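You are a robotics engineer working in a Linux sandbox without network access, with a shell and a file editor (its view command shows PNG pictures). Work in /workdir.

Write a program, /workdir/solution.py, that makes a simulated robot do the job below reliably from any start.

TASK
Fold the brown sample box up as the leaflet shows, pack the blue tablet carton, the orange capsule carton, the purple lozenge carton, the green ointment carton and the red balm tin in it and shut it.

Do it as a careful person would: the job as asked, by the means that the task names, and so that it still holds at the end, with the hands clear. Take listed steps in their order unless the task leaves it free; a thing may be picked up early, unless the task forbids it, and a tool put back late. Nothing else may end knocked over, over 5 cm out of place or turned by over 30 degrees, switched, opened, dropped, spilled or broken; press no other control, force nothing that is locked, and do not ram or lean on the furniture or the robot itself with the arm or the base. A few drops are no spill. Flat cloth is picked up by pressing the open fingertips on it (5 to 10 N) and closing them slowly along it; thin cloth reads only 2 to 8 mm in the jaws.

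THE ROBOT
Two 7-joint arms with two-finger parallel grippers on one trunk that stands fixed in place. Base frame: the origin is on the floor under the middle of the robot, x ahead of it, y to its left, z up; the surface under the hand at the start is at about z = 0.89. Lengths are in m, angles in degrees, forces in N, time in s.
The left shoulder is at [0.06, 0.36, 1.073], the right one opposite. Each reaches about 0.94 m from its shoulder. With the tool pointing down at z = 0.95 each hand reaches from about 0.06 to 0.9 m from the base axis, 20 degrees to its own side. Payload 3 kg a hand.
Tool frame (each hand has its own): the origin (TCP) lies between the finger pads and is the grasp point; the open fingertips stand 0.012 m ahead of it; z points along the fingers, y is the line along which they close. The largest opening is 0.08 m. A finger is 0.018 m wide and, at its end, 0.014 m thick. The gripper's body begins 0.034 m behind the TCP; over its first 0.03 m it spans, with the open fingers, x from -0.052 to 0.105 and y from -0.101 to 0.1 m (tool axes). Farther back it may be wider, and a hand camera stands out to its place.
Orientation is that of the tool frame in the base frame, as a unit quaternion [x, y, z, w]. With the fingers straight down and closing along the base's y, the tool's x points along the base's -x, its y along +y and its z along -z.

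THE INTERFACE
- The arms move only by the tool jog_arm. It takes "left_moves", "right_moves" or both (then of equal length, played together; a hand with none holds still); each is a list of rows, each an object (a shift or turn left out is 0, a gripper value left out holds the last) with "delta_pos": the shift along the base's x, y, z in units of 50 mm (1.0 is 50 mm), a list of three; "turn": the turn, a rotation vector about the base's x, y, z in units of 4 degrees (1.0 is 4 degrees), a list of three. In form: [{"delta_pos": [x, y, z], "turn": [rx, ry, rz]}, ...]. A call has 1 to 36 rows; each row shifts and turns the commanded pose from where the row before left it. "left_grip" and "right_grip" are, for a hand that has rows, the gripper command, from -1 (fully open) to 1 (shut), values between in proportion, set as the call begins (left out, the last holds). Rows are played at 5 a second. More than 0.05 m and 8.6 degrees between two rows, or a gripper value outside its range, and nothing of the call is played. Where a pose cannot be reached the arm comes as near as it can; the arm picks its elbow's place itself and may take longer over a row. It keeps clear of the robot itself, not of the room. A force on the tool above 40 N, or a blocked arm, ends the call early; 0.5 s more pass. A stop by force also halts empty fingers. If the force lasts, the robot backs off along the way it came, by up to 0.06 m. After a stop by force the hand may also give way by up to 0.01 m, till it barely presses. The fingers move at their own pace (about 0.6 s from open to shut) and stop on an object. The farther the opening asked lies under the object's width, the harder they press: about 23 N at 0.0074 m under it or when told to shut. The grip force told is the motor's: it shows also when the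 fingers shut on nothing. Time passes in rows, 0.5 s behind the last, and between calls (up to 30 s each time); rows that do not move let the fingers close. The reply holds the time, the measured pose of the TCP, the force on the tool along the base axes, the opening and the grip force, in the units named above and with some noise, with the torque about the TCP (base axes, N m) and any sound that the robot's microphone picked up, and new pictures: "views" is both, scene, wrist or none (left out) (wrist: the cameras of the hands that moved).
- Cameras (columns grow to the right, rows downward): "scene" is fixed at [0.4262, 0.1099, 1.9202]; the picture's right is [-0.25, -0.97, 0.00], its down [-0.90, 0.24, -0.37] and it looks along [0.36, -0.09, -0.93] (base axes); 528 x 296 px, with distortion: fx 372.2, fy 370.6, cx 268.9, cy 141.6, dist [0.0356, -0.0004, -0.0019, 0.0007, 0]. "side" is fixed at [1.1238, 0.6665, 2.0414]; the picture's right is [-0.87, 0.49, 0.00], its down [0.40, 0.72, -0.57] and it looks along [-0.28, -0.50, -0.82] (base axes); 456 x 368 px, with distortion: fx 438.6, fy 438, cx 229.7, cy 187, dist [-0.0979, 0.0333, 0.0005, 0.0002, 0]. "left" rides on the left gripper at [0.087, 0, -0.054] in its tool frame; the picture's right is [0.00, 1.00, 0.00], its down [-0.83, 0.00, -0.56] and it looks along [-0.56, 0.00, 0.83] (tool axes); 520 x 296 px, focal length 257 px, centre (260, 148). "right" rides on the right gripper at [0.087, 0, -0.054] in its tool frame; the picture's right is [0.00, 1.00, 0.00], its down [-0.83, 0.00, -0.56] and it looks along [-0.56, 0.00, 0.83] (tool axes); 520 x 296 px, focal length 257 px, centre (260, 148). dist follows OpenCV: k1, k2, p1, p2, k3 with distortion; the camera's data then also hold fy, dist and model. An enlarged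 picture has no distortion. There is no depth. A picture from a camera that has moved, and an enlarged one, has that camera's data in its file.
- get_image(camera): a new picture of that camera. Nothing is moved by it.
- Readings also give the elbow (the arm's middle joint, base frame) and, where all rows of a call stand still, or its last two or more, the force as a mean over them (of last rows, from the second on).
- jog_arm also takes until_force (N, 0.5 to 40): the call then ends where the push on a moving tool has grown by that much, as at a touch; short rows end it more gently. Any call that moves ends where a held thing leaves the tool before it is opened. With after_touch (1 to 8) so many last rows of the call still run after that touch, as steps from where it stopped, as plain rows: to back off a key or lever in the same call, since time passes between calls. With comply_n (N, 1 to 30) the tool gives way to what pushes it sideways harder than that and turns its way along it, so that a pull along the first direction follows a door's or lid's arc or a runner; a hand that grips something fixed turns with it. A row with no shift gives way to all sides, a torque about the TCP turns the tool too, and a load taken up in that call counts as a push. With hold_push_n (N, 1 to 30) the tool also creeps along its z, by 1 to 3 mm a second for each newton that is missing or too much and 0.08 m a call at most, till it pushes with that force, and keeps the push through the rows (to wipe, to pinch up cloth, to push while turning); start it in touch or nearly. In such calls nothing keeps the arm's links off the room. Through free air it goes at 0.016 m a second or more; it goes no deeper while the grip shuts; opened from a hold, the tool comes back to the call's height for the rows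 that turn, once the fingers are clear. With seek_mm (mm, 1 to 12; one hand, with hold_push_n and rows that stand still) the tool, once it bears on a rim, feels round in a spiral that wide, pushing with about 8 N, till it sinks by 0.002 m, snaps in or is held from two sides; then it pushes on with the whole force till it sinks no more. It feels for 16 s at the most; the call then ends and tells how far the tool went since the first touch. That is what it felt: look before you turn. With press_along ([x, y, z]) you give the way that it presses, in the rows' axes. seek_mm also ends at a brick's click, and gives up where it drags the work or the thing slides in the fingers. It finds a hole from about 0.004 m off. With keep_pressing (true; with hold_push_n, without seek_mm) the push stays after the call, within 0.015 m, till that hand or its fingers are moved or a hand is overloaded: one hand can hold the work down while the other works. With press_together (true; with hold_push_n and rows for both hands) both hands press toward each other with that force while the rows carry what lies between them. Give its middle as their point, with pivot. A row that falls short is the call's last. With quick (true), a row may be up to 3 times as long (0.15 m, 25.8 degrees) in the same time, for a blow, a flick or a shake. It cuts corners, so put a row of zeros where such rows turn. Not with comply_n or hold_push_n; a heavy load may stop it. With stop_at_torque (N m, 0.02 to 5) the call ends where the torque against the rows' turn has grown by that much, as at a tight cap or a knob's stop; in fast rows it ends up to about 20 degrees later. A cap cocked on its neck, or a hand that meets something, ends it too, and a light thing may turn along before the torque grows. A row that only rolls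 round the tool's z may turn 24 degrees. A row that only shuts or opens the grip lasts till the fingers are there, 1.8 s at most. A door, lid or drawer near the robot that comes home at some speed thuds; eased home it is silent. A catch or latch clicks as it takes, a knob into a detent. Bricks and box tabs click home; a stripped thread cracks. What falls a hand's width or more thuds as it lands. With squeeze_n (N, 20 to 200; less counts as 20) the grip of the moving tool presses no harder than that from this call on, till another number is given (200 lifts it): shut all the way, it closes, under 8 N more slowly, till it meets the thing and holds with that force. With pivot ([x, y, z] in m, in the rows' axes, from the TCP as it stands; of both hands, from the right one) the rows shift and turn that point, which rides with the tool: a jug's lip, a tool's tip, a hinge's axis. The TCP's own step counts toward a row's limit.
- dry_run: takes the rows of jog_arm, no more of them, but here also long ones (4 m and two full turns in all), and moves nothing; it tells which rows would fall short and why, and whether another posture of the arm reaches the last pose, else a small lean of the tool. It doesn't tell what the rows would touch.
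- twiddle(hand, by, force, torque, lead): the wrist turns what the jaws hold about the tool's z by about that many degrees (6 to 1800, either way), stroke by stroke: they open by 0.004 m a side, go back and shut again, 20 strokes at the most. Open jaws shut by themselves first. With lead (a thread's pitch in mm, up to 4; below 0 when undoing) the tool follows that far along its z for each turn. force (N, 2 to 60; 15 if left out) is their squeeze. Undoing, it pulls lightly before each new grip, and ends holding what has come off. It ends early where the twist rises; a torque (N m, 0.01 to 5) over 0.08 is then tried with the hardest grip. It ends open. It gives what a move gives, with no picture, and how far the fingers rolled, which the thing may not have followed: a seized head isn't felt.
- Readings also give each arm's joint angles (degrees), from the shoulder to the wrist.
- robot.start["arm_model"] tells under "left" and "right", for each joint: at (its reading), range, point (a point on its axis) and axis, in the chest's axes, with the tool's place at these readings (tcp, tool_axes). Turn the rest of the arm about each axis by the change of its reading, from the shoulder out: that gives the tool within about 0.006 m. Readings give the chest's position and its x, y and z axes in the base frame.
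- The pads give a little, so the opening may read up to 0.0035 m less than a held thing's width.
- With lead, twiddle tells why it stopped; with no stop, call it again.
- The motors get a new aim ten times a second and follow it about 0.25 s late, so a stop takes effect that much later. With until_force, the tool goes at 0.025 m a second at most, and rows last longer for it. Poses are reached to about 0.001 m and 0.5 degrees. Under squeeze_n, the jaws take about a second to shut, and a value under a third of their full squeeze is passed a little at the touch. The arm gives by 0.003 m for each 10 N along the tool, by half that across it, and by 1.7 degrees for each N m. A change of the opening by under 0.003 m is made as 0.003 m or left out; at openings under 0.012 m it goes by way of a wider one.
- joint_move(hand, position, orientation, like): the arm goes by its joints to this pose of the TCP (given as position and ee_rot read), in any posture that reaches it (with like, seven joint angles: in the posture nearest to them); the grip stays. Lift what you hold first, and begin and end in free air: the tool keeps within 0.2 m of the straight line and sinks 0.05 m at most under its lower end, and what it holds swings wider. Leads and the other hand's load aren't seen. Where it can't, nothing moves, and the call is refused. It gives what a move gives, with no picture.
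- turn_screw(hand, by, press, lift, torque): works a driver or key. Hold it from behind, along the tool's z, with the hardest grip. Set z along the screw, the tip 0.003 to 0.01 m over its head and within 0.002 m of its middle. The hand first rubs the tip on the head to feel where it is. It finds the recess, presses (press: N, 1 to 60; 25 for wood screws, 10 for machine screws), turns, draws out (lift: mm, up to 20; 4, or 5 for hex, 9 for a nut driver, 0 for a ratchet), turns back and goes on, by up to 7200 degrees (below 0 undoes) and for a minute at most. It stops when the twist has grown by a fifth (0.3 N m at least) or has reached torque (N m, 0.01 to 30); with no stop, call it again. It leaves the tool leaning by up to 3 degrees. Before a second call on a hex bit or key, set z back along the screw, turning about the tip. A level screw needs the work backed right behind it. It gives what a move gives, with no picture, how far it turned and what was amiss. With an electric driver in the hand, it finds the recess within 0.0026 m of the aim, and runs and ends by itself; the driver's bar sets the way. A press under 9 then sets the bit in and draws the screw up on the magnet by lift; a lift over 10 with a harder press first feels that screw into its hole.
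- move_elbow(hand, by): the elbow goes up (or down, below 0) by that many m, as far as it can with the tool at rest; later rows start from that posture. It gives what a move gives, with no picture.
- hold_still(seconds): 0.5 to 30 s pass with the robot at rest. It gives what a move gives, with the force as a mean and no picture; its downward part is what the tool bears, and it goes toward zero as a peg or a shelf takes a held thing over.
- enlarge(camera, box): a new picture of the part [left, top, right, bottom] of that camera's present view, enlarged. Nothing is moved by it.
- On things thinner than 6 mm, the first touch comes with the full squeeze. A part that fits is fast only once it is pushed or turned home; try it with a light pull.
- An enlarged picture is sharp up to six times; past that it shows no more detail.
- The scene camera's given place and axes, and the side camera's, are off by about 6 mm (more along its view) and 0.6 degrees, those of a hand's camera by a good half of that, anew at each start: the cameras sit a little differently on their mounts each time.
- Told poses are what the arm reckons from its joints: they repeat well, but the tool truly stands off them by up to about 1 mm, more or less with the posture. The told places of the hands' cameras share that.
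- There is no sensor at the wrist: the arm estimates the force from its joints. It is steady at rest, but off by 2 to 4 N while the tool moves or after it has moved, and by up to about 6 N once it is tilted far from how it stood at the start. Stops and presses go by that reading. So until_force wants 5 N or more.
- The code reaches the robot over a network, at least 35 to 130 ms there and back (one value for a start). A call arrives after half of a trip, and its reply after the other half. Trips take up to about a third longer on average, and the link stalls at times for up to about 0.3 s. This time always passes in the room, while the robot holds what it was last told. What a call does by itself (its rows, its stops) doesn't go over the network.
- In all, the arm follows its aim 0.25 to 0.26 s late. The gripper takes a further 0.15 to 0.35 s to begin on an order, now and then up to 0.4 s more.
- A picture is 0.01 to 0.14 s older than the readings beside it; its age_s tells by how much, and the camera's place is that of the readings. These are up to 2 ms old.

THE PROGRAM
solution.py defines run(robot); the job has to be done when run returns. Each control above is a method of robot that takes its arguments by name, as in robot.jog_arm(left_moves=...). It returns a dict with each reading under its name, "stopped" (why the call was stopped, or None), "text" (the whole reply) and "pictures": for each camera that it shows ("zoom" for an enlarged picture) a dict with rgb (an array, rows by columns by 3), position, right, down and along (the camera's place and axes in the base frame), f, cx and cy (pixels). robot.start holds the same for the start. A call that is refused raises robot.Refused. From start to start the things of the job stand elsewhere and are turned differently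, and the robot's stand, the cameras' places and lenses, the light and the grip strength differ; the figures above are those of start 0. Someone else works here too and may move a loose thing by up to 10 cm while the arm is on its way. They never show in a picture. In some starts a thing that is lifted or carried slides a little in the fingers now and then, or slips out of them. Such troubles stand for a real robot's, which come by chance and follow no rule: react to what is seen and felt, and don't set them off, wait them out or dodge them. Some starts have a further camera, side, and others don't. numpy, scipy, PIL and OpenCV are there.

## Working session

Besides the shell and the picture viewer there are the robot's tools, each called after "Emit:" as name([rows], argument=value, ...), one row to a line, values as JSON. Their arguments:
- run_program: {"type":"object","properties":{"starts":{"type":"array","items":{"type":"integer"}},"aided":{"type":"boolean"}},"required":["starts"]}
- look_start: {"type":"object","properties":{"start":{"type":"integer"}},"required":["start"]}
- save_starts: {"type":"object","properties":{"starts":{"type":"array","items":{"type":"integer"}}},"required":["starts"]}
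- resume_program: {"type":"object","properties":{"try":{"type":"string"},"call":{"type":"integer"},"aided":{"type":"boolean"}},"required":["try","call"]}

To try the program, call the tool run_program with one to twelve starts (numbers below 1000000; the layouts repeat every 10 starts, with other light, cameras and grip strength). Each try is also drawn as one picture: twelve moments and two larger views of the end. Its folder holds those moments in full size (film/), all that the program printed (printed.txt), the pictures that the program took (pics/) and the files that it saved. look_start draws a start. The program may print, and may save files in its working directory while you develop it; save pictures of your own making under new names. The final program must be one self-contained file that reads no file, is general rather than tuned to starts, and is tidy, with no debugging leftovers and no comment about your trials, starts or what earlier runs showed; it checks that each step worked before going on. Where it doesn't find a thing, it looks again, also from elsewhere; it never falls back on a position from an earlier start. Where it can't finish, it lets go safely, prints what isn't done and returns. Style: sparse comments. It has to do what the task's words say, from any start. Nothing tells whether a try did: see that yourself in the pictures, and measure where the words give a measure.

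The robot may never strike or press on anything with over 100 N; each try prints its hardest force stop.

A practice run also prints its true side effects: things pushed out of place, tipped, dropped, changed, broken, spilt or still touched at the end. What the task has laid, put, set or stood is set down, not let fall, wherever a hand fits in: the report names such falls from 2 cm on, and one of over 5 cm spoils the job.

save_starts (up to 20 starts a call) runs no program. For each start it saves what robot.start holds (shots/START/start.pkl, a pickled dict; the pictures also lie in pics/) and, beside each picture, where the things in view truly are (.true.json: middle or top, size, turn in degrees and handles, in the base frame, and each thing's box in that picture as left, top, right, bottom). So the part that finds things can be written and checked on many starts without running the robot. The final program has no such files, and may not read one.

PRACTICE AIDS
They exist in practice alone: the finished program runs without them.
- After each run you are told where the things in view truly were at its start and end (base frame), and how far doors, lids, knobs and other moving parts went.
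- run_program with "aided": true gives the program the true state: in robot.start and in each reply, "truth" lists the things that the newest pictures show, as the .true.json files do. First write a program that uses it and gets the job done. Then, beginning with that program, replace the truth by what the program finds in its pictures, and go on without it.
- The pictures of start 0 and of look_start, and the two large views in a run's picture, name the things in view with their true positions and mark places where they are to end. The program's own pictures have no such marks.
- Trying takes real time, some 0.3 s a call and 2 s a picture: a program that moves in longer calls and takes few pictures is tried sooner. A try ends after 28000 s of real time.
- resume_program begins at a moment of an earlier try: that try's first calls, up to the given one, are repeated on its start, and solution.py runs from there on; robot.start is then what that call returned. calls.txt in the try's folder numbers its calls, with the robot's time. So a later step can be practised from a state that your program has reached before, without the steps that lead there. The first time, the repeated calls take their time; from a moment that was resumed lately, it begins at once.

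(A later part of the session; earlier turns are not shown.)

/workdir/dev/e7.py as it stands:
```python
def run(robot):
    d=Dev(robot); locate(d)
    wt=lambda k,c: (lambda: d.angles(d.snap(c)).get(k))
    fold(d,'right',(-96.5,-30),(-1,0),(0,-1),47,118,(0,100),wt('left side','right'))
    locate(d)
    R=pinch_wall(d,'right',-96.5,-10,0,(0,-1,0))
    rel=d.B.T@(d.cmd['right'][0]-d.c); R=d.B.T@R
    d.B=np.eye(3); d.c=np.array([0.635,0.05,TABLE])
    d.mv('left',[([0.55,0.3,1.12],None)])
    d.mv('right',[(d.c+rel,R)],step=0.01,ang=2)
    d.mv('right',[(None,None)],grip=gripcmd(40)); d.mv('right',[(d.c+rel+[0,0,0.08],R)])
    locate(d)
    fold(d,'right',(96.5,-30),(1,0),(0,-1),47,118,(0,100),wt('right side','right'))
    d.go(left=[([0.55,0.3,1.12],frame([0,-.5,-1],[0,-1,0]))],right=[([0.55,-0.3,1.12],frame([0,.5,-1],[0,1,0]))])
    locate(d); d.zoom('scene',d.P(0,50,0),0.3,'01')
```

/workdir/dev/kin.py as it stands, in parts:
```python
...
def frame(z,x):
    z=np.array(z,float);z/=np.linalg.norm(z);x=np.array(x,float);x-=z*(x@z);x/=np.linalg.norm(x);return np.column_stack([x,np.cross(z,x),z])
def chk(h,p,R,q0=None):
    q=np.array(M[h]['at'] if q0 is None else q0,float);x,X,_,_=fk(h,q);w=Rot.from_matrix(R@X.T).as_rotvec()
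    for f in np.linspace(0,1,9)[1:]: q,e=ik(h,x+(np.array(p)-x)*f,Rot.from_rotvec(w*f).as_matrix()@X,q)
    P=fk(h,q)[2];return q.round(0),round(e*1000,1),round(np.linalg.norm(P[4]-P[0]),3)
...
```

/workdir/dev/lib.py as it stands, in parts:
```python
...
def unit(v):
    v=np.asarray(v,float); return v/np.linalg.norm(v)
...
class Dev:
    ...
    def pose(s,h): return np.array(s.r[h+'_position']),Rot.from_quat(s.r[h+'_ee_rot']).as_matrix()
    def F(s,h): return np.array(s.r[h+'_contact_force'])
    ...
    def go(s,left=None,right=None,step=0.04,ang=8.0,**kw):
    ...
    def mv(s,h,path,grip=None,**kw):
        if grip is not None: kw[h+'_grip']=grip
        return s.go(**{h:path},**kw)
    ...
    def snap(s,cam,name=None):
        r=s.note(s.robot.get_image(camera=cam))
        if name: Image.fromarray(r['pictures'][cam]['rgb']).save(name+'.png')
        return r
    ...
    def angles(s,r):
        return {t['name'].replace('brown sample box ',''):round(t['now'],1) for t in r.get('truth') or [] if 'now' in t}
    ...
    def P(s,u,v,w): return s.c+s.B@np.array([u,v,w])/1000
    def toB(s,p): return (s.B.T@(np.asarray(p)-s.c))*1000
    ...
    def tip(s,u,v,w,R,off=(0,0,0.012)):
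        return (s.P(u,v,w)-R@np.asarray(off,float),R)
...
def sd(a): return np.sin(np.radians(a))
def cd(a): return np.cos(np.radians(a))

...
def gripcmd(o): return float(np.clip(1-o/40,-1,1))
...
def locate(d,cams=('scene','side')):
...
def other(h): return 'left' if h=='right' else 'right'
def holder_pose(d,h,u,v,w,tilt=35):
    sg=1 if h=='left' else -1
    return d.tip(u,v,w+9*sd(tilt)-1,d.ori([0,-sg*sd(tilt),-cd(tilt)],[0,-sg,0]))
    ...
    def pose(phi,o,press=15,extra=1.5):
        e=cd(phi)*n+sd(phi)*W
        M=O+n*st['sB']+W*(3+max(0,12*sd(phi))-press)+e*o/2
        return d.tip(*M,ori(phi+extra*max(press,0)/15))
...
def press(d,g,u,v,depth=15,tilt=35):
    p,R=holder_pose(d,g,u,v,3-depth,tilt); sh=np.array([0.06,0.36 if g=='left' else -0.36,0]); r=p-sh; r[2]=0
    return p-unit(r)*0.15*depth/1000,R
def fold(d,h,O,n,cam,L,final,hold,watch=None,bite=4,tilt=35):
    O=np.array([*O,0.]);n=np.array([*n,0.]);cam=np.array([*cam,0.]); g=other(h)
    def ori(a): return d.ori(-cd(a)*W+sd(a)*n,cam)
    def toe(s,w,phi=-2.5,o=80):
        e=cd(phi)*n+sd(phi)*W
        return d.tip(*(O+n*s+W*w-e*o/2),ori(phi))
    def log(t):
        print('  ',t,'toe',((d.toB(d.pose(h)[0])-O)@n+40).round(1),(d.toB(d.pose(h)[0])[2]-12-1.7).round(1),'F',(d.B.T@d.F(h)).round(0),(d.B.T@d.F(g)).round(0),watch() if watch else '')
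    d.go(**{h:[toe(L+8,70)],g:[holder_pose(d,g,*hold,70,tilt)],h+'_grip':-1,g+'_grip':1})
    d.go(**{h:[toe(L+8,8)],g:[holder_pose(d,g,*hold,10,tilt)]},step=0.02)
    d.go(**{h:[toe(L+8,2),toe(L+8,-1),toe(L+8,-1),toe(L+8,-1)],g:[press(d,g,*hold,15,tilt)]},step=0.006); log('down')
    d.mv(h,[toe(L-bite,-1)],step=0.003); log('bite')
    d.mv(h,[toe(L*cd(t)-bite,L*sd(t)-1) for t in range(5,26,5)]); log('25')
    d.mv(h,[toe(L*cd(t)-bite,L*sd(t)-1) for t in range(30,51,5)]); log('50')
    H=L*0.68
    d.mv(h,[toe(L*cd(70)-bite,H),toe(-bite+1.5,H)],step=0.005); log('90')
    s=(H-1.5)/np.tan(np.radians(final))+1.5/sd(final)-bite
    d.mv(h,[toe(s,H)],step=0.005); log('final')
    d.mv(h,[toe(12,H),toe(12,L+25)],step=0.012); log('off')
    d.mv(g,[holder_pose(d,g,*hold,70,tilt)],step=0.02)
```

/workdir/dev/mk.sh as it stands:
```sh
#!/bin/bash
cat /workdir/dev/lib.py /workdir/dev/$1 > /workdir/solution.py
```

Emit:
run_program(starts=[4], aided=true)

```text
start 4: the program ran to its end; ended at 57 s after 51 calls; force stops 0; side effects: none; picture: runs/014_start4/film.png
truly, at the start (base frame, m): brown sample box middle [0.714, -0.027, 0.891], turned 11.0 degrees; blue tablet carton middle [0.614, -0.345, 0.903], turned -86.0 degrees; brown sample box inside top [0.714, -0.025, 0.893], turned 11.0 degrees; orange capsule carton middle [0.689, -0.34, 0.903], turned -86.0 degrees; purple lozenge carton middle [0.937, 0.291, 0.903], turned -156.0 degrees; green ointment carton middle [0.971, 0.213, 0.904], turned -156.0 degrees; red balm tin middle [0.764, -0.335, 0.903], turned -86.0 degrees; brown sample box left lid wing middle [0.57, 0.143, 0.891], turned to 0.0 degrees (shut 90.0, open 0.0); steel sample tray middle [0.689, -0.34, 0.896],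 turned -86.0 degrees; brown sample box left back ear middle [0.578, 0.047, 0.891], turned to 0.0 degrees (shut 90.0, open 0.0); brown sample box left front ear middle [0.614, -0.147, 0.891], turned to -0.0 degrees (shut 90.0, open 0.0); brown sample box lid middle [0.679, 0.16, 0.891], turned to -0.0 degrees (shut 90.0, open 0.0); brown sample box lid flap middle [0.662, 0.247, 0.891], turned to 0.0 degrees (shut 90.0, open 0.0); brown sample box inner wall middle [0.742, -0.175, 0.891], turned to -0.0 degrees (shut 90.0, open 0.0); brown sample box wall top middle [0.737, -0.149, 0.891], turned to -0.0 degrees (shut 90.0, open 0.0); brown sample box back wall middle [0.696, 0.07, 0.891], turned to -0.0 degrees (shut 90.0, open 0.0)
truly, at the end (base frame, m): brown sample box middle [0.716, -0.025, 0.892], turned 11.0 degrees; blue tablet carton middle [0.614, -0.345, 0.903], turned -86.0 degrees; brown sample box inside top [0.716, -0.024, 0.893], turned 11.0 degrees; orange capsule carton middle [0.689, -0.34, 0.903], turned -86.0 degrees; purple lozenge carton middle [0.937, 0.291, 0.903], turned -156.0 degrees; green ointment carton middle [0.971, 0.213, 0.904], turned -156.0 degrees; red balm tin middle [0.764, -0.335, 0.903], turned -86.0 degrees; brown sample box lid flap middle [0.66, 0.247, 0.892], turned to -0.0 degrees (shut 90.0, open 0.0); brown sample box left front ear middle [0.618, -0.147, 0.892], turned to -0.0 degrees (shut 90.0, open 0.0); brown sample box left lid wing middle [0.57, 0.142, 0.892], turned to 0.0 degrees (shut 90.0, open 0.0); steel sample tray middle [0.689, -0.34, 0.896], turned -86.0 degrees; brown sample box lid middle [0.678, 0.161, 0.892], turned to 0.0 degrees (shut 90.0, open 0.0); brown sample box left side middle [0.598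, -0.049, 0.892], turned to 0.0 degrees (shut 90.0, open 0.0); brown sample box inner wall middle [0.746, -0.173, 0.892], turned to -0.0 degrees (shut 90.0, open 0.0); brown sample box wall top middle [0.741, -0.148, 0.892], turned to -0.0 degrees (shut 90.0, open 0.0); brown sample box left back ear middle [0.579, 0.046, 0.892], turned to 1.0 degrees (shut 90.0, open 0.0)
truly, parts that move: brown sample box left lid wing turns from 90 (shut) to 0 (open) degrees: 0 at the start, 0 to 0 on the way, 0 at the end; brown sample box left back ear turns from 90 (shut) to 0 (open) degrees: 0 at the start, 0 to 1 on the way, 1 at the end; brown sample box left front ear turns from 90 (shut) to 0 (open) degrees: -0 at the start, -0 to -0 on the way, -0 at the end; brown sample box lid turns from 90 (shut) to 0 (open) degrees: -0 at the start, -0 to 0.5 on the way, 0 at the end; brown sample box lid flap turns from 90 (shut) to 0 (open) degrees: 0 at the start, 0 to 0 on the way, -0 at the end; brown sample box inner wall turns from 90 (shut) to 0 (open) degrees: -0 at the start, -0 to -0 on the way, -0 at the end; brown sample box wall top turns from 90 (shut) to 0 (open) degrees: -0 at the start, -0 to -0 on the way, -0 at the end; brown sample box back wall turns from 90 (shut) to 0 (open) degrees: -0 at the start, -0.1 to -0 on the way, -0 at the end
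BOX [ 0.7136 -0.0267] 10.6 tilt 0 {}
   down toe 54.8 0.6 F [ 2. -0.  4.] [-3. -0. 28.] 0.0
   bite toe 46.5 0.4 F [-10.  -2.   6.] [-2. -0. 28.] -0.0
   25 toe 38.4 18.6 F [-0.  0.  1.] [-1. -1. 28.] 0.0
   50 toe 26.5 35.5 F [-0.  1.  0.] [-1. -1. 28.] 0.0
   90 toe -2.6 32.9 F [ 0. -1.  0.] [-1. -1. 27.] 0.0
   final toe -18.1 32.5 F [0. 0. 2.] [-1. -1. 28.] 0.0
   off toe 11.4 71.7 F [-1.  1. -0.] [-1. -0. 27.] 0.0
BOX [ 0.7159 -0.0254] 11.5 tilt 0 {}
  pinch 0.0 25.9
BOX [ 0.7159 -0.0254] 11.5 tilt 0 {}
   down toe 0.7 5.5 F [-0. -0.  0.] [-0. -0.  0.] 0.0
   bite toe -11.2 6.1 F [ 0. -0.  1.] [-1. -0.  0.] 0.0
   25 toe -15.4 25.5 F [ 0. -0.  0.] [-1.  0.  0.] 0.0
   50 toe -27.9 42.2 F [ 0. -0. -1.] [-1.  0.  0.] 0.0
   90 toe -57.1 38.3 F [1. 1. 0.] [-1. -1.  1.] 0.0
   final toe -72.7 38.1 F [ 1. -0.  1.] [-0. -1.  1.] None
   off toe -42.2 78.9 F [1. 1. 1.] [-1.  0.  0.] 0.0
BOX [ 0.7159 -0.0254] 11.5 tilt 0 {}
```

```bash
cd /workdir; cat > dev/e8.py <<'EOF'
def trial(d,h,O,n,cam,L,hold,watch,bite,roll,phi0,w0,ths,tilt=35):
    O=np.array([*O,0.]);n=np.array([*n,0.]);cam=np.array([*cam,0.]); g=other(h)
    def ori(a): return d.ori(-cd(a)*W+sd(a)*n,cam)
    def toe(s,w,phi=phi0,o=80):
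        e=cd(phi)*n+sd(phi)*W
        return d.tip(*(O+n*s+W*w-e*o/2),ori(phi))
    def log(t):
        p,R=d.pose(h); Rb=d.B.T@R; e=Rb[:,1]*np.sign(Rb[:,1]@n); q=d.toB(p)+12*Rb[:,2]+40*e-O
        print('  ',t,'toe %.1f %.1f phi %.1f'%(q@n,q[2],np.degrees(np.arcsin(e[2]))),'F',(d.B.T@d.F(h)).round(0),(d.B.T@d.F(g)).round(0),watch() if watch else '')
    print('TRIAL',bite,roll,phi0,w0)
    d.go(**{h:[toe(L+8,30)],g:[holder_pose(d,g,*hold,30,tilt)],h+'_grip':-1,g+'_grip':1})
    d.go(**{h:[toe(L+8,8)],g:[holder_pose(d,g,*hold,10,tilt)]},step=0.02)
    d.go(**{h:[toe(L+8,2),toe(L+8,w0),toe(L+8,w0),toe(L+8,w0)],g:[press(d,g,*hold,15,tilt)]},step=0.006); log('down')
    d.mv(h,[toe(L-bite,w0)],step=0.003); log('bite')
    for t in ths:
        d.mv(h,[toe((L-bite)*cd(t),(L-bite)*sd(t)+w0,phi0+roll*t)]); log(str(t))
    d.mv(h,[toe(L+10,30)]); d.mv(g,[holder_pose(d,g,*hold,30,tilt)],step=0.02)
    locate(d)
def run(robot):
    d=Dev(robot); locate(d)
    wt=lambda k,c: (lambda: d.angles(d.snap(c)).get(k))
    a=('right',(-96.5,-30),(-1,0),(0,-1),47,(0,100),wt('left side','right'))
    trial(d,*a,4,0,-2.5,-1,[2,5,9,14,20,27])
    trial(d,*a,4,0.55,-1.5,-2,[2,5,9,14,20,27])
    trial(d,*a,7,0,-1.5,-2,[2,5,9,14,20,27])
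EOF
dev/mk.sh e8.py
```

```text
(no output)
```

Emit:
run_program(starts=[4], aided=true)

```text
start 4: the program ran to its end; ended at 42 s after 68 calls; force stops 0; side effects: none; picture: runs/015_start4/film.png
truly, at the start (base frame, m): brown sample box middle [0.714, -0.027, 0.891], turned 11.0 degrees; blue tablet carton middle [0.614, -0.345, 0.903], turned -86.0 degrees; brown sample box inside top [0.714, -0.025, 0.893], turned 11.0 degrees; orange capsule carton middle [0.689, -0.34, 0.903], turned -86.0 degrees; purple lozenge carton middle [0.937, 0.291, 0.903], turned -156.0 degrees; green ointment carton middle [0.971, 0.213, 0.904], turned -156.0 degrees; red balm tin middle [0.764, -0.335, 0.903], turned -86.0 degrees; brown sample box left lid wing middle [0.57, 0.143, 0.891], turned to 0.0 degrees (shut 90.0, open 0.0); steel sample tray middle [0.689, -0.34, 0.896], turned -86.0 degrees; brown sample box left back ear middle [0.578, 0.047, 0.891], turned to 0.0 degrees (shut 90.0, open 0.0); brown sample box left front ear middle [0.614, -0.147, 0.891], turned to -0.0 degrees (shut 90.0, open 0.0); brown sample box lid middle [0.679, 0.16, 0.891], turned to -0.0 degrees (shut 90.0, open 0.0); brown sample box lid flap middle [0.662, 0.247, 0.891], turned to 0.0 degrees (shut 90.0, open 0.0); brown sample box inner wall middle [0.742, -0.175, 0.891], turned to -0.0 degrees (shut 90.0, open 0.0); brown sample box wall top middle [0.737, -0.149, 0.891], turned to -0.0 degrees (shut 90.0, open 0.0); brown sample box back wall middle [0.696, 0.07, 0.891], turned to -0.0 degrees (shut 90.0, open 0.0)
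truly, at the end (base frame, m): brown sample box middle [0.722, -0.022, 0.892], turned 14.0 degrees; blue tablet carton middle [0.614, -0.345, 0.903], turned -86.0 degrees; brown sample box inside top [0.722, -0.02, 0.893], turned 14.0 degrees; orange capsule carton middle [0.689, -0.34, 0.903], turned -86.0 degrees; purple lozenge carton middle [0.937, 0.291, 0.903], turned -156.0 degrees; green ointment carton middle [0.971, 0.213, 0.904], turned -156.0 degrees; red balm tin middle [0.764, -0.335, 0.903], turned -86.0 degrees; brown sample box back wall middle [0.699, 0.073, 0.892], turned to -0.0 degrees (shut 90.0, open 0.0); brown sample box left side middle [0.605, -0.05, 0.892], turned to 0.1 degrees (shut 90.0, open 0.0); brown sample box left front ear middle [0.629, -0.147, 0.892], turned to 0.0 degrees (shut 90.0, open 0.0); brown sample box lid middle [0.677, 0.163, 0.892], turned to 0.1 degrees (shut 90.0, open 0.0); brown sample box left back ear middle [0.582, 0.044, 0.892], turned to 0.9 degrees (shut 90.0, open 0.0); brown sample box right back ear middle [0.815, 0.101, 0.892], turned to 0.9 degrees (shut 90.0, open 0.0); brown sample box front wall middle [0.745, -0.117, 0.892], turned to 0.0 degrees (shut 90.0, open 0.0); brown sample box left lid wing middle [0.569, 0.14, 0.892], turned to 0.0 degrees (shut 90.0, open 0.0); brown sample box right lid wing middle [0.783, 0.192, 0.892], turned to 0.0 degrees (shut 90.0, open 0.0)
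truly, parts that move: brown sample box left lid wing turns from 90 (shut) to 0 (open) degrees: 0 at the start, 0 to 0 on the way, 0 at the end; brown sample box left back ear turns from 90 (shut) to 0 (open) degrees: 0 at the start, 0 to 2.9 on the way, 0.9 at the end; brown sample box left front ear turns from 90 (shut) to 0 (open) degrees: -0 at the start, -0 to -0 on the way, 0 at the end; brown sample box lid turns from 90 (shut) to 0 (open) degrees: -0 at the start, -0 to 0.5 on the way, 0.1 at the end; brown sample box lid flap turns from 90 (shut) to 0 (open) degrees: 0 at the start, 0 to 0 on the way, 0 at the end; brown sample box inner wall turns from 90 (shut) to 0 (open) degrees: -0 at the start, -0 to -0 on the way, -0 at the end; brown sample box wall top turns from 90 (shut) to 0 (open) degrees: -0 at the start, -0 to -0 on the way, -0 at the end; brown sample box back wall turns from 90 (shut) to 0 (open) degrees: -0 at the start, -0.1 to 3.6 on the way, -0 at the end
BOX [ 0.7136 -0.0267] 10.6 tilt 0 {}
TRIAL 4 0 -2.5 -1
   down toe 54.4 0.8 phi -2.1 F [1. 0. 4.] [-6.  1. 27.] 0.0
   bite toe 45.8 0.9 phi -1.8 F [-11.  -0.   7.] [-2. -1. 28.] 0.0
   2 toe 45.7 0.8 phi -2.0 F [-9.  0.  3.] [-3. -1. 28.] 0.0
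   5 toe 45.1 1.2 phi -2.2 F [-6.  1.  0.] [-3. -1. 28.] 0.4
   9 toe 45.0 3.4 phi -2.4 F [-6. -0. -1.] [-2. -1. 28.] 2.7
   14 toe 43.6 7.6 phi -2.3 F [-8. -0. -1.] [-2. -1. 28.] 4.5
   20 toe 42.9 11.2 phi -2.3 F [-8. -0. -2.] [-1. -1. 27.] 5.8
   27 toe 37.3 18.0 phi -2.7 F [-0. -1. -1.] [-0. -2. 27.] 0.0
BOX [ 0.7162 -0.0252] 11.6 tilt 0 {}
TRIAL 4 0.55 -1.5 -2
   down toe 54.0 0.9 phi -1.7 F [ 1. -0.  6.] [-2.  0. 26.] 0.0
   bite toe 45.1 0.8 phi -1.7 F [-11.  -2.   9.] [-2. -0. 27.] 0.0
   2 toe 45.0 2.2 phi -0.6 F [-10.  -2.   9.] [-1. -0. 27.] 1.9
   5 toe 44.7 4.2 phi 0.7 F [-10.  -2.   9.] [-1. -1. 27.] 4.1
   9 toe 44.3 7.2 phi 2.8 F [-9. -2.  9.] [-1.  0. 27.] 7.5
   14 toe 43.3 11.4 phi 5.5 F [-8. -1.  9.] [-1. -0. 27.] 0.0
   20 toe 41.6 16.2 phi 8.7 F [-8. -1. 11.] [-0. -1. 27.] 0.0
   27 toe 39.6 22.1 phi 12.5 F [-13.  -1.  13.] [-0. -0. 27.] 0.0
BOX [ 0.7176 -0.0245] 12.2 tilt 0 {}
TRIAL 7 0 -1.5 -2
   down toe 54.0 0.7 phi -1.7 F [-0. -0.  6.] [-4. -2. 26.] 0.0
   bite toe 43.4 0.8 phi -1.5 F [-14.  -2.   9.] [-0. -2. 27.] 0.1
   2 toe 42.7 0.9 phi -1.5 F [-14.  -2.   8.] [ 0. -2. 26.] 0.2
   5 toe 42.6 1.4 phi -1.4 F [-12.  -2.   4.] [-0. -1. 27.] 0.7
   9 toe 41.9 2.0 phi -1.0 F [-8. -2. -0.] [ 0. -1. 27.] 1.4
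   14 toe 41.8 5.7 phi -1.0 F [-9. -1. -1.] [ 1. -1. 27.] 3.5
   20 toe 40.3 9.7 phi -0.9 F [-9. -2. -1.] [ 1. -1. 26.] 5.4
   27 toe 39.1 13.4 phi -0.9 F [-11.  -2.  -2.] [ 3. -1. 26.] 8.0
BOX [ 0.7219 -0.0218] 13.8 tilt 0 {}
```

```bash
cd /workdir; python3 - <<'EOF'
s=open('dev/lib.py').read()
i=s.index('def fold(d,')
s=s[:i]+'''def fold(d,h,O,n,cam,L,final,hold,watch=None,bite=2,tilt=45,dp=12):
    O=np.array([*O,0.]);n=np.array([*n,0.]);cam=np.array([*cam,0.]); g=other(h); sB=L+4-80
    sh=np.array([0.06,0.36 if h=='left' else -0.36,0]); rad=d.P(*O)-sh; rad[2]=0; rad=d.B.T@unit(rad)
    def ori(a): return d.ori(-cd(a)*W+sd(a)*n,cam)
    def heel(phi,o,press=dp,extra=1.2):
        e=cd(phi)*n+sd(phi)*W
        return d.tip(*(O+n*sB+W*(3+max(0,12*sd(phi))-press)+e*o/2-rad*0.15*max(press,0)),ori(phi+extra*max(press,0)/dp))
    def toe(s,w,phi=-2.5,o=80):
        e=cd(phi)*n+sd(phi)*W
        return d.tip(*(O+n*s+W*w-e*o/2),ori(phi))
    def log(t):
        p,R=d.pose(h); Rb=d.B.T@R; e=Rb[:,1]*np.sign(Rb[:,1]@n); o=d.r[h+'_opening']*1e3; q=d.toB(p)+12*Rb[:,2]+o/2*e-O
        print('  ',t,'toe %.1f %.1f phi %.1f o %.1f gf %.0f'%(q@n,q[2],np.degrees(np.arcsin(e[2])),o,d.r[h+'_grip_force']),'F',(d.B.T@d.F(h)).round(0),(d.B.T@d.F(g)).round(0),watch() if watch else '')
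    def corner(th): return np.array([L*cd(th)+1.5*sd(th),1.5+L*sd(th)-1.5*cd(th)])
    def geo(th,hh):
        phi=0
        for _ in range(12):
            e=corner(th)-[sB,3+max(0,12*sd(phi))]; r=np.linalg.norm(e); phi=np.degrees(np.arctan2(e[1],e[0])-np.arcsin(hh/r))
        return phi,r*np.cos(np.arcsin(hh/r))
    d.go(**{h:[heel(-1.8,80,-70)],g:[holder_pose(d,g,*hold,70,tilt)],h+'_grip':-1,g+'_grip':1})
    d.go(**{h:[heel(-1.8,80,-6)],g:[holder_pose(d,g,*hold,10,tilt)]},step=0.02)
    d.go(**{h:[heel(-1.8,80)],g:[press(d,g,*hold,14,tilt)]},step=0.005); log('down')
    d.mv(h,[(None,None)],grip=gripcmd(60),squeeze_n=20); log('sq')
    o=d.r[h+'_opening']*1e3+1
    e=(d.toB(d.pose(h)[0])-O)@n+o/2-L; print('   edge off %.1f'%e); O=O+n*e; sB=L-o
    d.mv(h,[heel(*geo(th,0.3)) for th in range(5,51,5)],grip=gripcmd(geo(50,0.3)[1]-5)); log('s1')
    phi=geo(50,0.3)[0]
    d.mv(h,[heel(phi,66,4),heel(phi,66,-4)],step=0.006)
    d.mv(h,[heel(phi,72,-4)]*2,grip=-1)
    d.mv(h,[toe(L+9,30,10),toe(L+6,3,-4)]); log('open')
    hh=L*sd(19)-3
    arcs=lambda a,b:[toe(corner(t)[0]-bite,corner(t)[1]-hh,-4) for t in range(a,b+1,5)]
    d.mv(h,arcs(20,20),step=0.004); log('20')
    d.mv(h,arcs(25,35)); log('35')
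    d.mv(h,arcs(40,55)); log('55')
    H=L*0.68
    d.mv(h,arcs(60,80)+[toe(1.5,H,-4)],step=0.005); log('90')
    s=(H-1.5)/np.tan(np.radians(final))+1.5/sd(final)
    d.mv(h,[toe(s,H,-4)],step=0.005); log('final')
    d.mv(h,[toe(12,H,-4),toe(12,L+25,-4)],step=0.012); log('off')
    d.mv(g,[holder_pose(d,g,*hold,70,tilt)],step=0.02)
'''
open('dev/lib.py','w').write(s)
EOF
sed -i 's/(-96.5,-30)/(-96.5,-52)/; s/(96.5,-30)/(96.5,-52)/; s/(0,100)/(0,45)/g' dev/e7.py; dev/mk.sh e7.py
```

```text
(no output)
```

Emit:
run_program(starts=[4], aided=true)

```text
start 4: the program ran to its end; ended at 80 s after 67 calls; force stops 0; side effects: none; picture: runs/016_start4/film.png
truly, at the start (base frame, m): brown sample box middle [0.714, -0.027, 0.891], turned 11.0 degrees; blue tablet carton middle [0.614, -0.345, 0.903], turned -86.0 degrees; brown sample box inside top [0.714, -0.025, 0.893], turned 11.0 degrees; orange capsule carton middle [0.689, -0.34, 0.903], turned -86.0 degrees; purple lozenge carton middle [0.937, 0.291, 0.903], turned -156.0 degrees; green ointment carton middle [0.971, 0.213, 0.904], turned -156.0 degrees; red balm tin middle [0.764, -0.335, 0.903], turned -86.0 degrees; brown sample box left lid wing middle [0.57, 0.143, 0.891], turned to 0.0 degrees (shut 90.0, open 0.0); steel sample tray middle [0.689, -0.34, 0.896], turned -86.0 degrees; brown sample box left back ear middle [0.578, 0.047, 0.891], turned to 0.0 degrees (shut 90.0, open 0.0); brown sample box left front ear middle [0.614, -0.147, 0.891], turned to -0.0 degrees (shut 90.0, open 0.0); brown sample box lid middle [0.679, 0.16, 0.891], turned to -0.0 degrees (shut 90.0, open 0.0); brown sample box lid flap middle [0.662, 0.247, 0.891], turned to 0.0 degrees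 (shut 90.0, open 0.0); brown sample box inner wall middle [0.742, -0.175, 0.891], turned to -0.0 degrees (shut 90.0, open 0.0); brown sample box wall top middle [0.737, -0.149, 0.891], turned to -0.0 degrees (shut 90.0, open 0.0); brown sample box back wall middle [0.696, 0.07, 0.891], turned to -0.0 degrees (shut 90.0, open 0.0)
truly, at the end (base frame, m): brown sample box middle [0.706, 0.025, 0.892], turned 0.0 degrees; blue tablet carton middle [0.614, -0.345, 0.903], turned -86.0 degrees; brown sample box inside top [0.706, 0.027, 0.893], turned 0.0 degrees; orange capsule carton middle [0.689, -0.34, 0.903], turned -86.0 degrees; purple lozenge carton middle [0.937, 0.291, 0.903], turned -156.0 degrees; green ointment carton middle [0.971, 0.213, 0.904], turned -156.0 degrees; red balm tin middle [0.764, -0.335, 0.903], turned -86.0 degrees; brown sample box left lid wing middle [0.597, 0.219, 0.892], turned to 0.1 degrees (shut 90.0, open 0.0); brown sample box lid flap middle [0.707, 0.303, 0.892], turned to 0.0 degrees (shut 90.0, open 0.0); brown sample box left back ear middle [0.59, 0.123, 0.905], turned to -3.5 degrees (shut 90.0, open 0.0); brown sample box lid middle [0.707, 0.215, 0.892], turned to -0.0 degrees (shut 90.0, open 0.0); steel sample tray middle [0.689, -0.34, 0.896], turned -86.0 degrees; brown sample box left front ear middle [0.59, -0.074, 0.906], turned to 0.0 degrees (shut 90.0, open 0.0); brown sample box back wall middle [0.706, 0.123, 0.892], turned to 0.0 degrees (shut 90.0, open 0.0); brown sample box inner wall middle [0.705, -0.126, 0.892], turned to 0.0 degrees (shut 90.0, open 0.0); brown sample box left side middle [0.59, 0.026, 0.906], turned to 38.3 degrees (shut 90.0, open 0.0)
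truly, parts that move: brown sample box left lid wing turns from 90 (shut) to 0 (open) degrees: 0 at the start, 0 to 0.1 on the way, 0.1 at the end; brown sample box left back ear turns from 90 (shut) to 0 (open) degrees: 0 at the start, -36 to 0.1 on the way, -3.5 at the end; brown sample box left front ear turns from 90 (shut) to 0 (open) degrees: -0 at the start, -0 to -0 on the way, 0 at the end; brown sample box lid turns from 90 (shut) to 0 (open) degrees: -0 at the start, -0.1 to -0 on the way, -0 at the end; brown sample box lid flap turns from 90 (shut) to 0 (open) degrees: 0 at the start, 0 to 0 on the way, 0 at the end; brown sample box inner wall turns from 90 (shut) to 0 (open) degrees: -0 at the start, -0 to -0 on the way, 0 at the end; brown sample box wall top turns from 90 (shut) to 0 (open) degrees: -0 at the start, -0 to -0 on the way, 0 at the end; brown sample box back wall turns from 90 (shut) to 0 (open) degrees: -0 at the start, -0.2 to 0.1 on the way, 0 at the end
BOX [ 0.7136 -0.0267] 10.6 tilt 0 {}
   down toe 50.8 0.7 phi -1.6 o 79.7 gf 0 F [-3. -3. 22.] [-3. -0. 27.] 0.1
   sq toe 45.7 0.7 phi -1.8 o 67.3 gf 17 F [-9. -4. 22.] [-2. -1. 27.] 0.0
   edge off -0.4
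   s1 toe 31.7 35.3 phi 27.9 o 57.1 gf 12 F [-8. -1. 27.] [-2. -0. 27.] 47.6
   open toe 51.9 3.3 phi -4.2 o 79.9 gf 0 F [1. 0. 1.] [-3.  0. 27.] 20.1
   20 toe 43.0 3.7 phi -3.8 o 79.9 gf 0 F [-2.  1.  1.] [-3. -0. 27.] 20.6
   35 toe 37.8 13.7 phi -3.8 o 79.9 gf 0 F [-4.  1.  1.] [-3. -0. 27.] 34.5
   55 toe 26.5 25.8 phi -3.8 o 79.9 gf 0 F [-4.  1.  1.] [-3. -0. 27.] 54.6
   90 toe 2.7 32.8 phi -3.6 o 79.9 gf 0 F [-7. -1.  4.] [-2. -1. 27.] 86.5
   final toe -11.7 32.7 phi -3.1 o 79.9 gf 0 F [-13.  -3.   4.] [ 4.  0. 26.] 99.0
   off toe 11.7 72.0 phi -3.9 o 79.9 gf 0 F [0. 0. 1.] [ 1.  1. 27.] 70.7
BOX [ 0.7165 -0.0239] 13.9 tilt 0 {'left side': 50.3, 'left back ear': -8.9}
  pinch 0.0 24.5
BOX [0.7056 0.0246] -0.3 tilt 0 {'left side': 37.1, 'left back ear': -3.3}
   down toe 14.1 3.3 phi 0.2 o 79.7 gf 0 F [ 6.  1. 11.] [-4. -2. 31.] 0.1
   sq toe 3.4 3.1 phi 0.1 o 61.6 gf 3 F [-3. -1. 13.] [-3. -2. 30.] 0.1
   edge off -43.1
   s1 toe -5.8 35.9 phi 32.3 o 48.9 gf 0 F [11. -1. 11.] [-4. -2. 31.] 0.1
   open toe 17.0 8.0 phi -3.6 o 79.9 gf 0 F [ 1. -0.  1.] [-5. -2. 32.] 0.1
   20 toe 6.9 7.8 phi -3.4 o 79.9 gf 0 F [1. 0. 0.] [-3. -1. 31.] 0.1
   35 toe 1.4 18.7 phi -3.5 o 79.9 gf 0 F [-1. -0.  0.] [-4. -1. 32.] 0.1
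   55 toe -10.0 30.7 phi -3.4 o 79.9 gf 0 F [1. 1. 0.] [-3. -1. 31.] 0.1
   90 toe -34.5 35.8 phi -3.4 o 79.9 gf 0 F [-1.  0. -0.] [-3. -1. 31.] 0.1
   final toe -49.9 36.1 phi -3.4 o 79.9 gf 0 F [ 0.  0. -0.] [-3. -1. 31.] 0.1
   off toe -24.4 76.3 phi -3.5 o 79.9 gf 0 F [0. 1. 0.] [-3. -1. 31.] 0.1
BOX [0.7057 0.025 ] -0.3 tilt 0 {'left back ear': -3.5, 'left side': 38.3}
```

```bash
cd /workdir; cat > /tmp/j7.py <<'EOF'
import sys; sys.path.insert(0,'dev')
from kin import *
def Rz(g): return frame([0,0,-1],[np.cos(np.radians(g)),np.sin(np.radians(g)),0])
for h,p in (('right',[0.54,-0.05,0.93]),('right',[0.73,-0.05,0.93]),('right',[0.7,-0.33,0.91]),('left',[0.54,0.15,0.93]),('left',[0.73,0.15,0.93]),('left',[0.63,0.32,0.91])):
    q=chk(h,p,Rz(180))[0]; q2=chk(h,p,Rz(200))[0]
    print(h,p,q,q2[6]-q[6])
EOF
python3 /tmp/j7.py; grep -n "joint" runs/016_start4/calls.txt | head -3; head -c 600 runs/016_start4/calls.txt
```

```text
right [0.54, -0.05, 0.93] [ 19.  15.  14. 122.  -5.  44.  36.] -19.0
right [0.73, -0.05, 0.93] [19. 43.  8. 76. -6. 61. 28.] -19.0
right [0.7, -0.33, 0.91] [  2.  27.   1. 106.  -0.  47.   3.] -20.0
left [0.54, 0.15, 0.93] [ 12.   8.  11. 132.  -2.  41.  25.] 20.0
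left [0.73, 0.15, 0.93] [12. 35.  7. 89. -5. 56. 20.] 20.0
left [0.63, 0.32, 0.91] [  3.  17.   1. 122.  -0.  41.   4.] 20.0
1 0.1 s get_image
2 0.2 s get_image
3 3.7 s jog_arm
4 5.1 s jog_arm
5 6.7 s jog_arm
6 6.8 s get_image
7 12.4 s jog_arm
8 12.5 s get_image
9 15.1 s jog_arm
10 15.2 s get_image
11 18.1 s jog_arm
12 19.1 s jog_arm
13 20.7 s jog_arm
14 20.8 s get_image
15 21.9 s jog_arm
16 22.1 s get_image
17 23.2 s jog_arm
18 23.3 s get_image
19 24.8 s jog_arm
20 24.8 s get_image
21 26.9 s jog_arm
22 26.9 s get_image
23 28.4 s jog_arm
24 28.4 s get_image
25 30.4 s jog_arm
26 30.5 s get_image
27 32.1 s jog_arm
28 32.2 s get_image
29 32.3 s get_image
30 34.0 s jog_arm
31 35.4 s jog_arm
32 37.2 s jog_arm
33 39.6 s j
```

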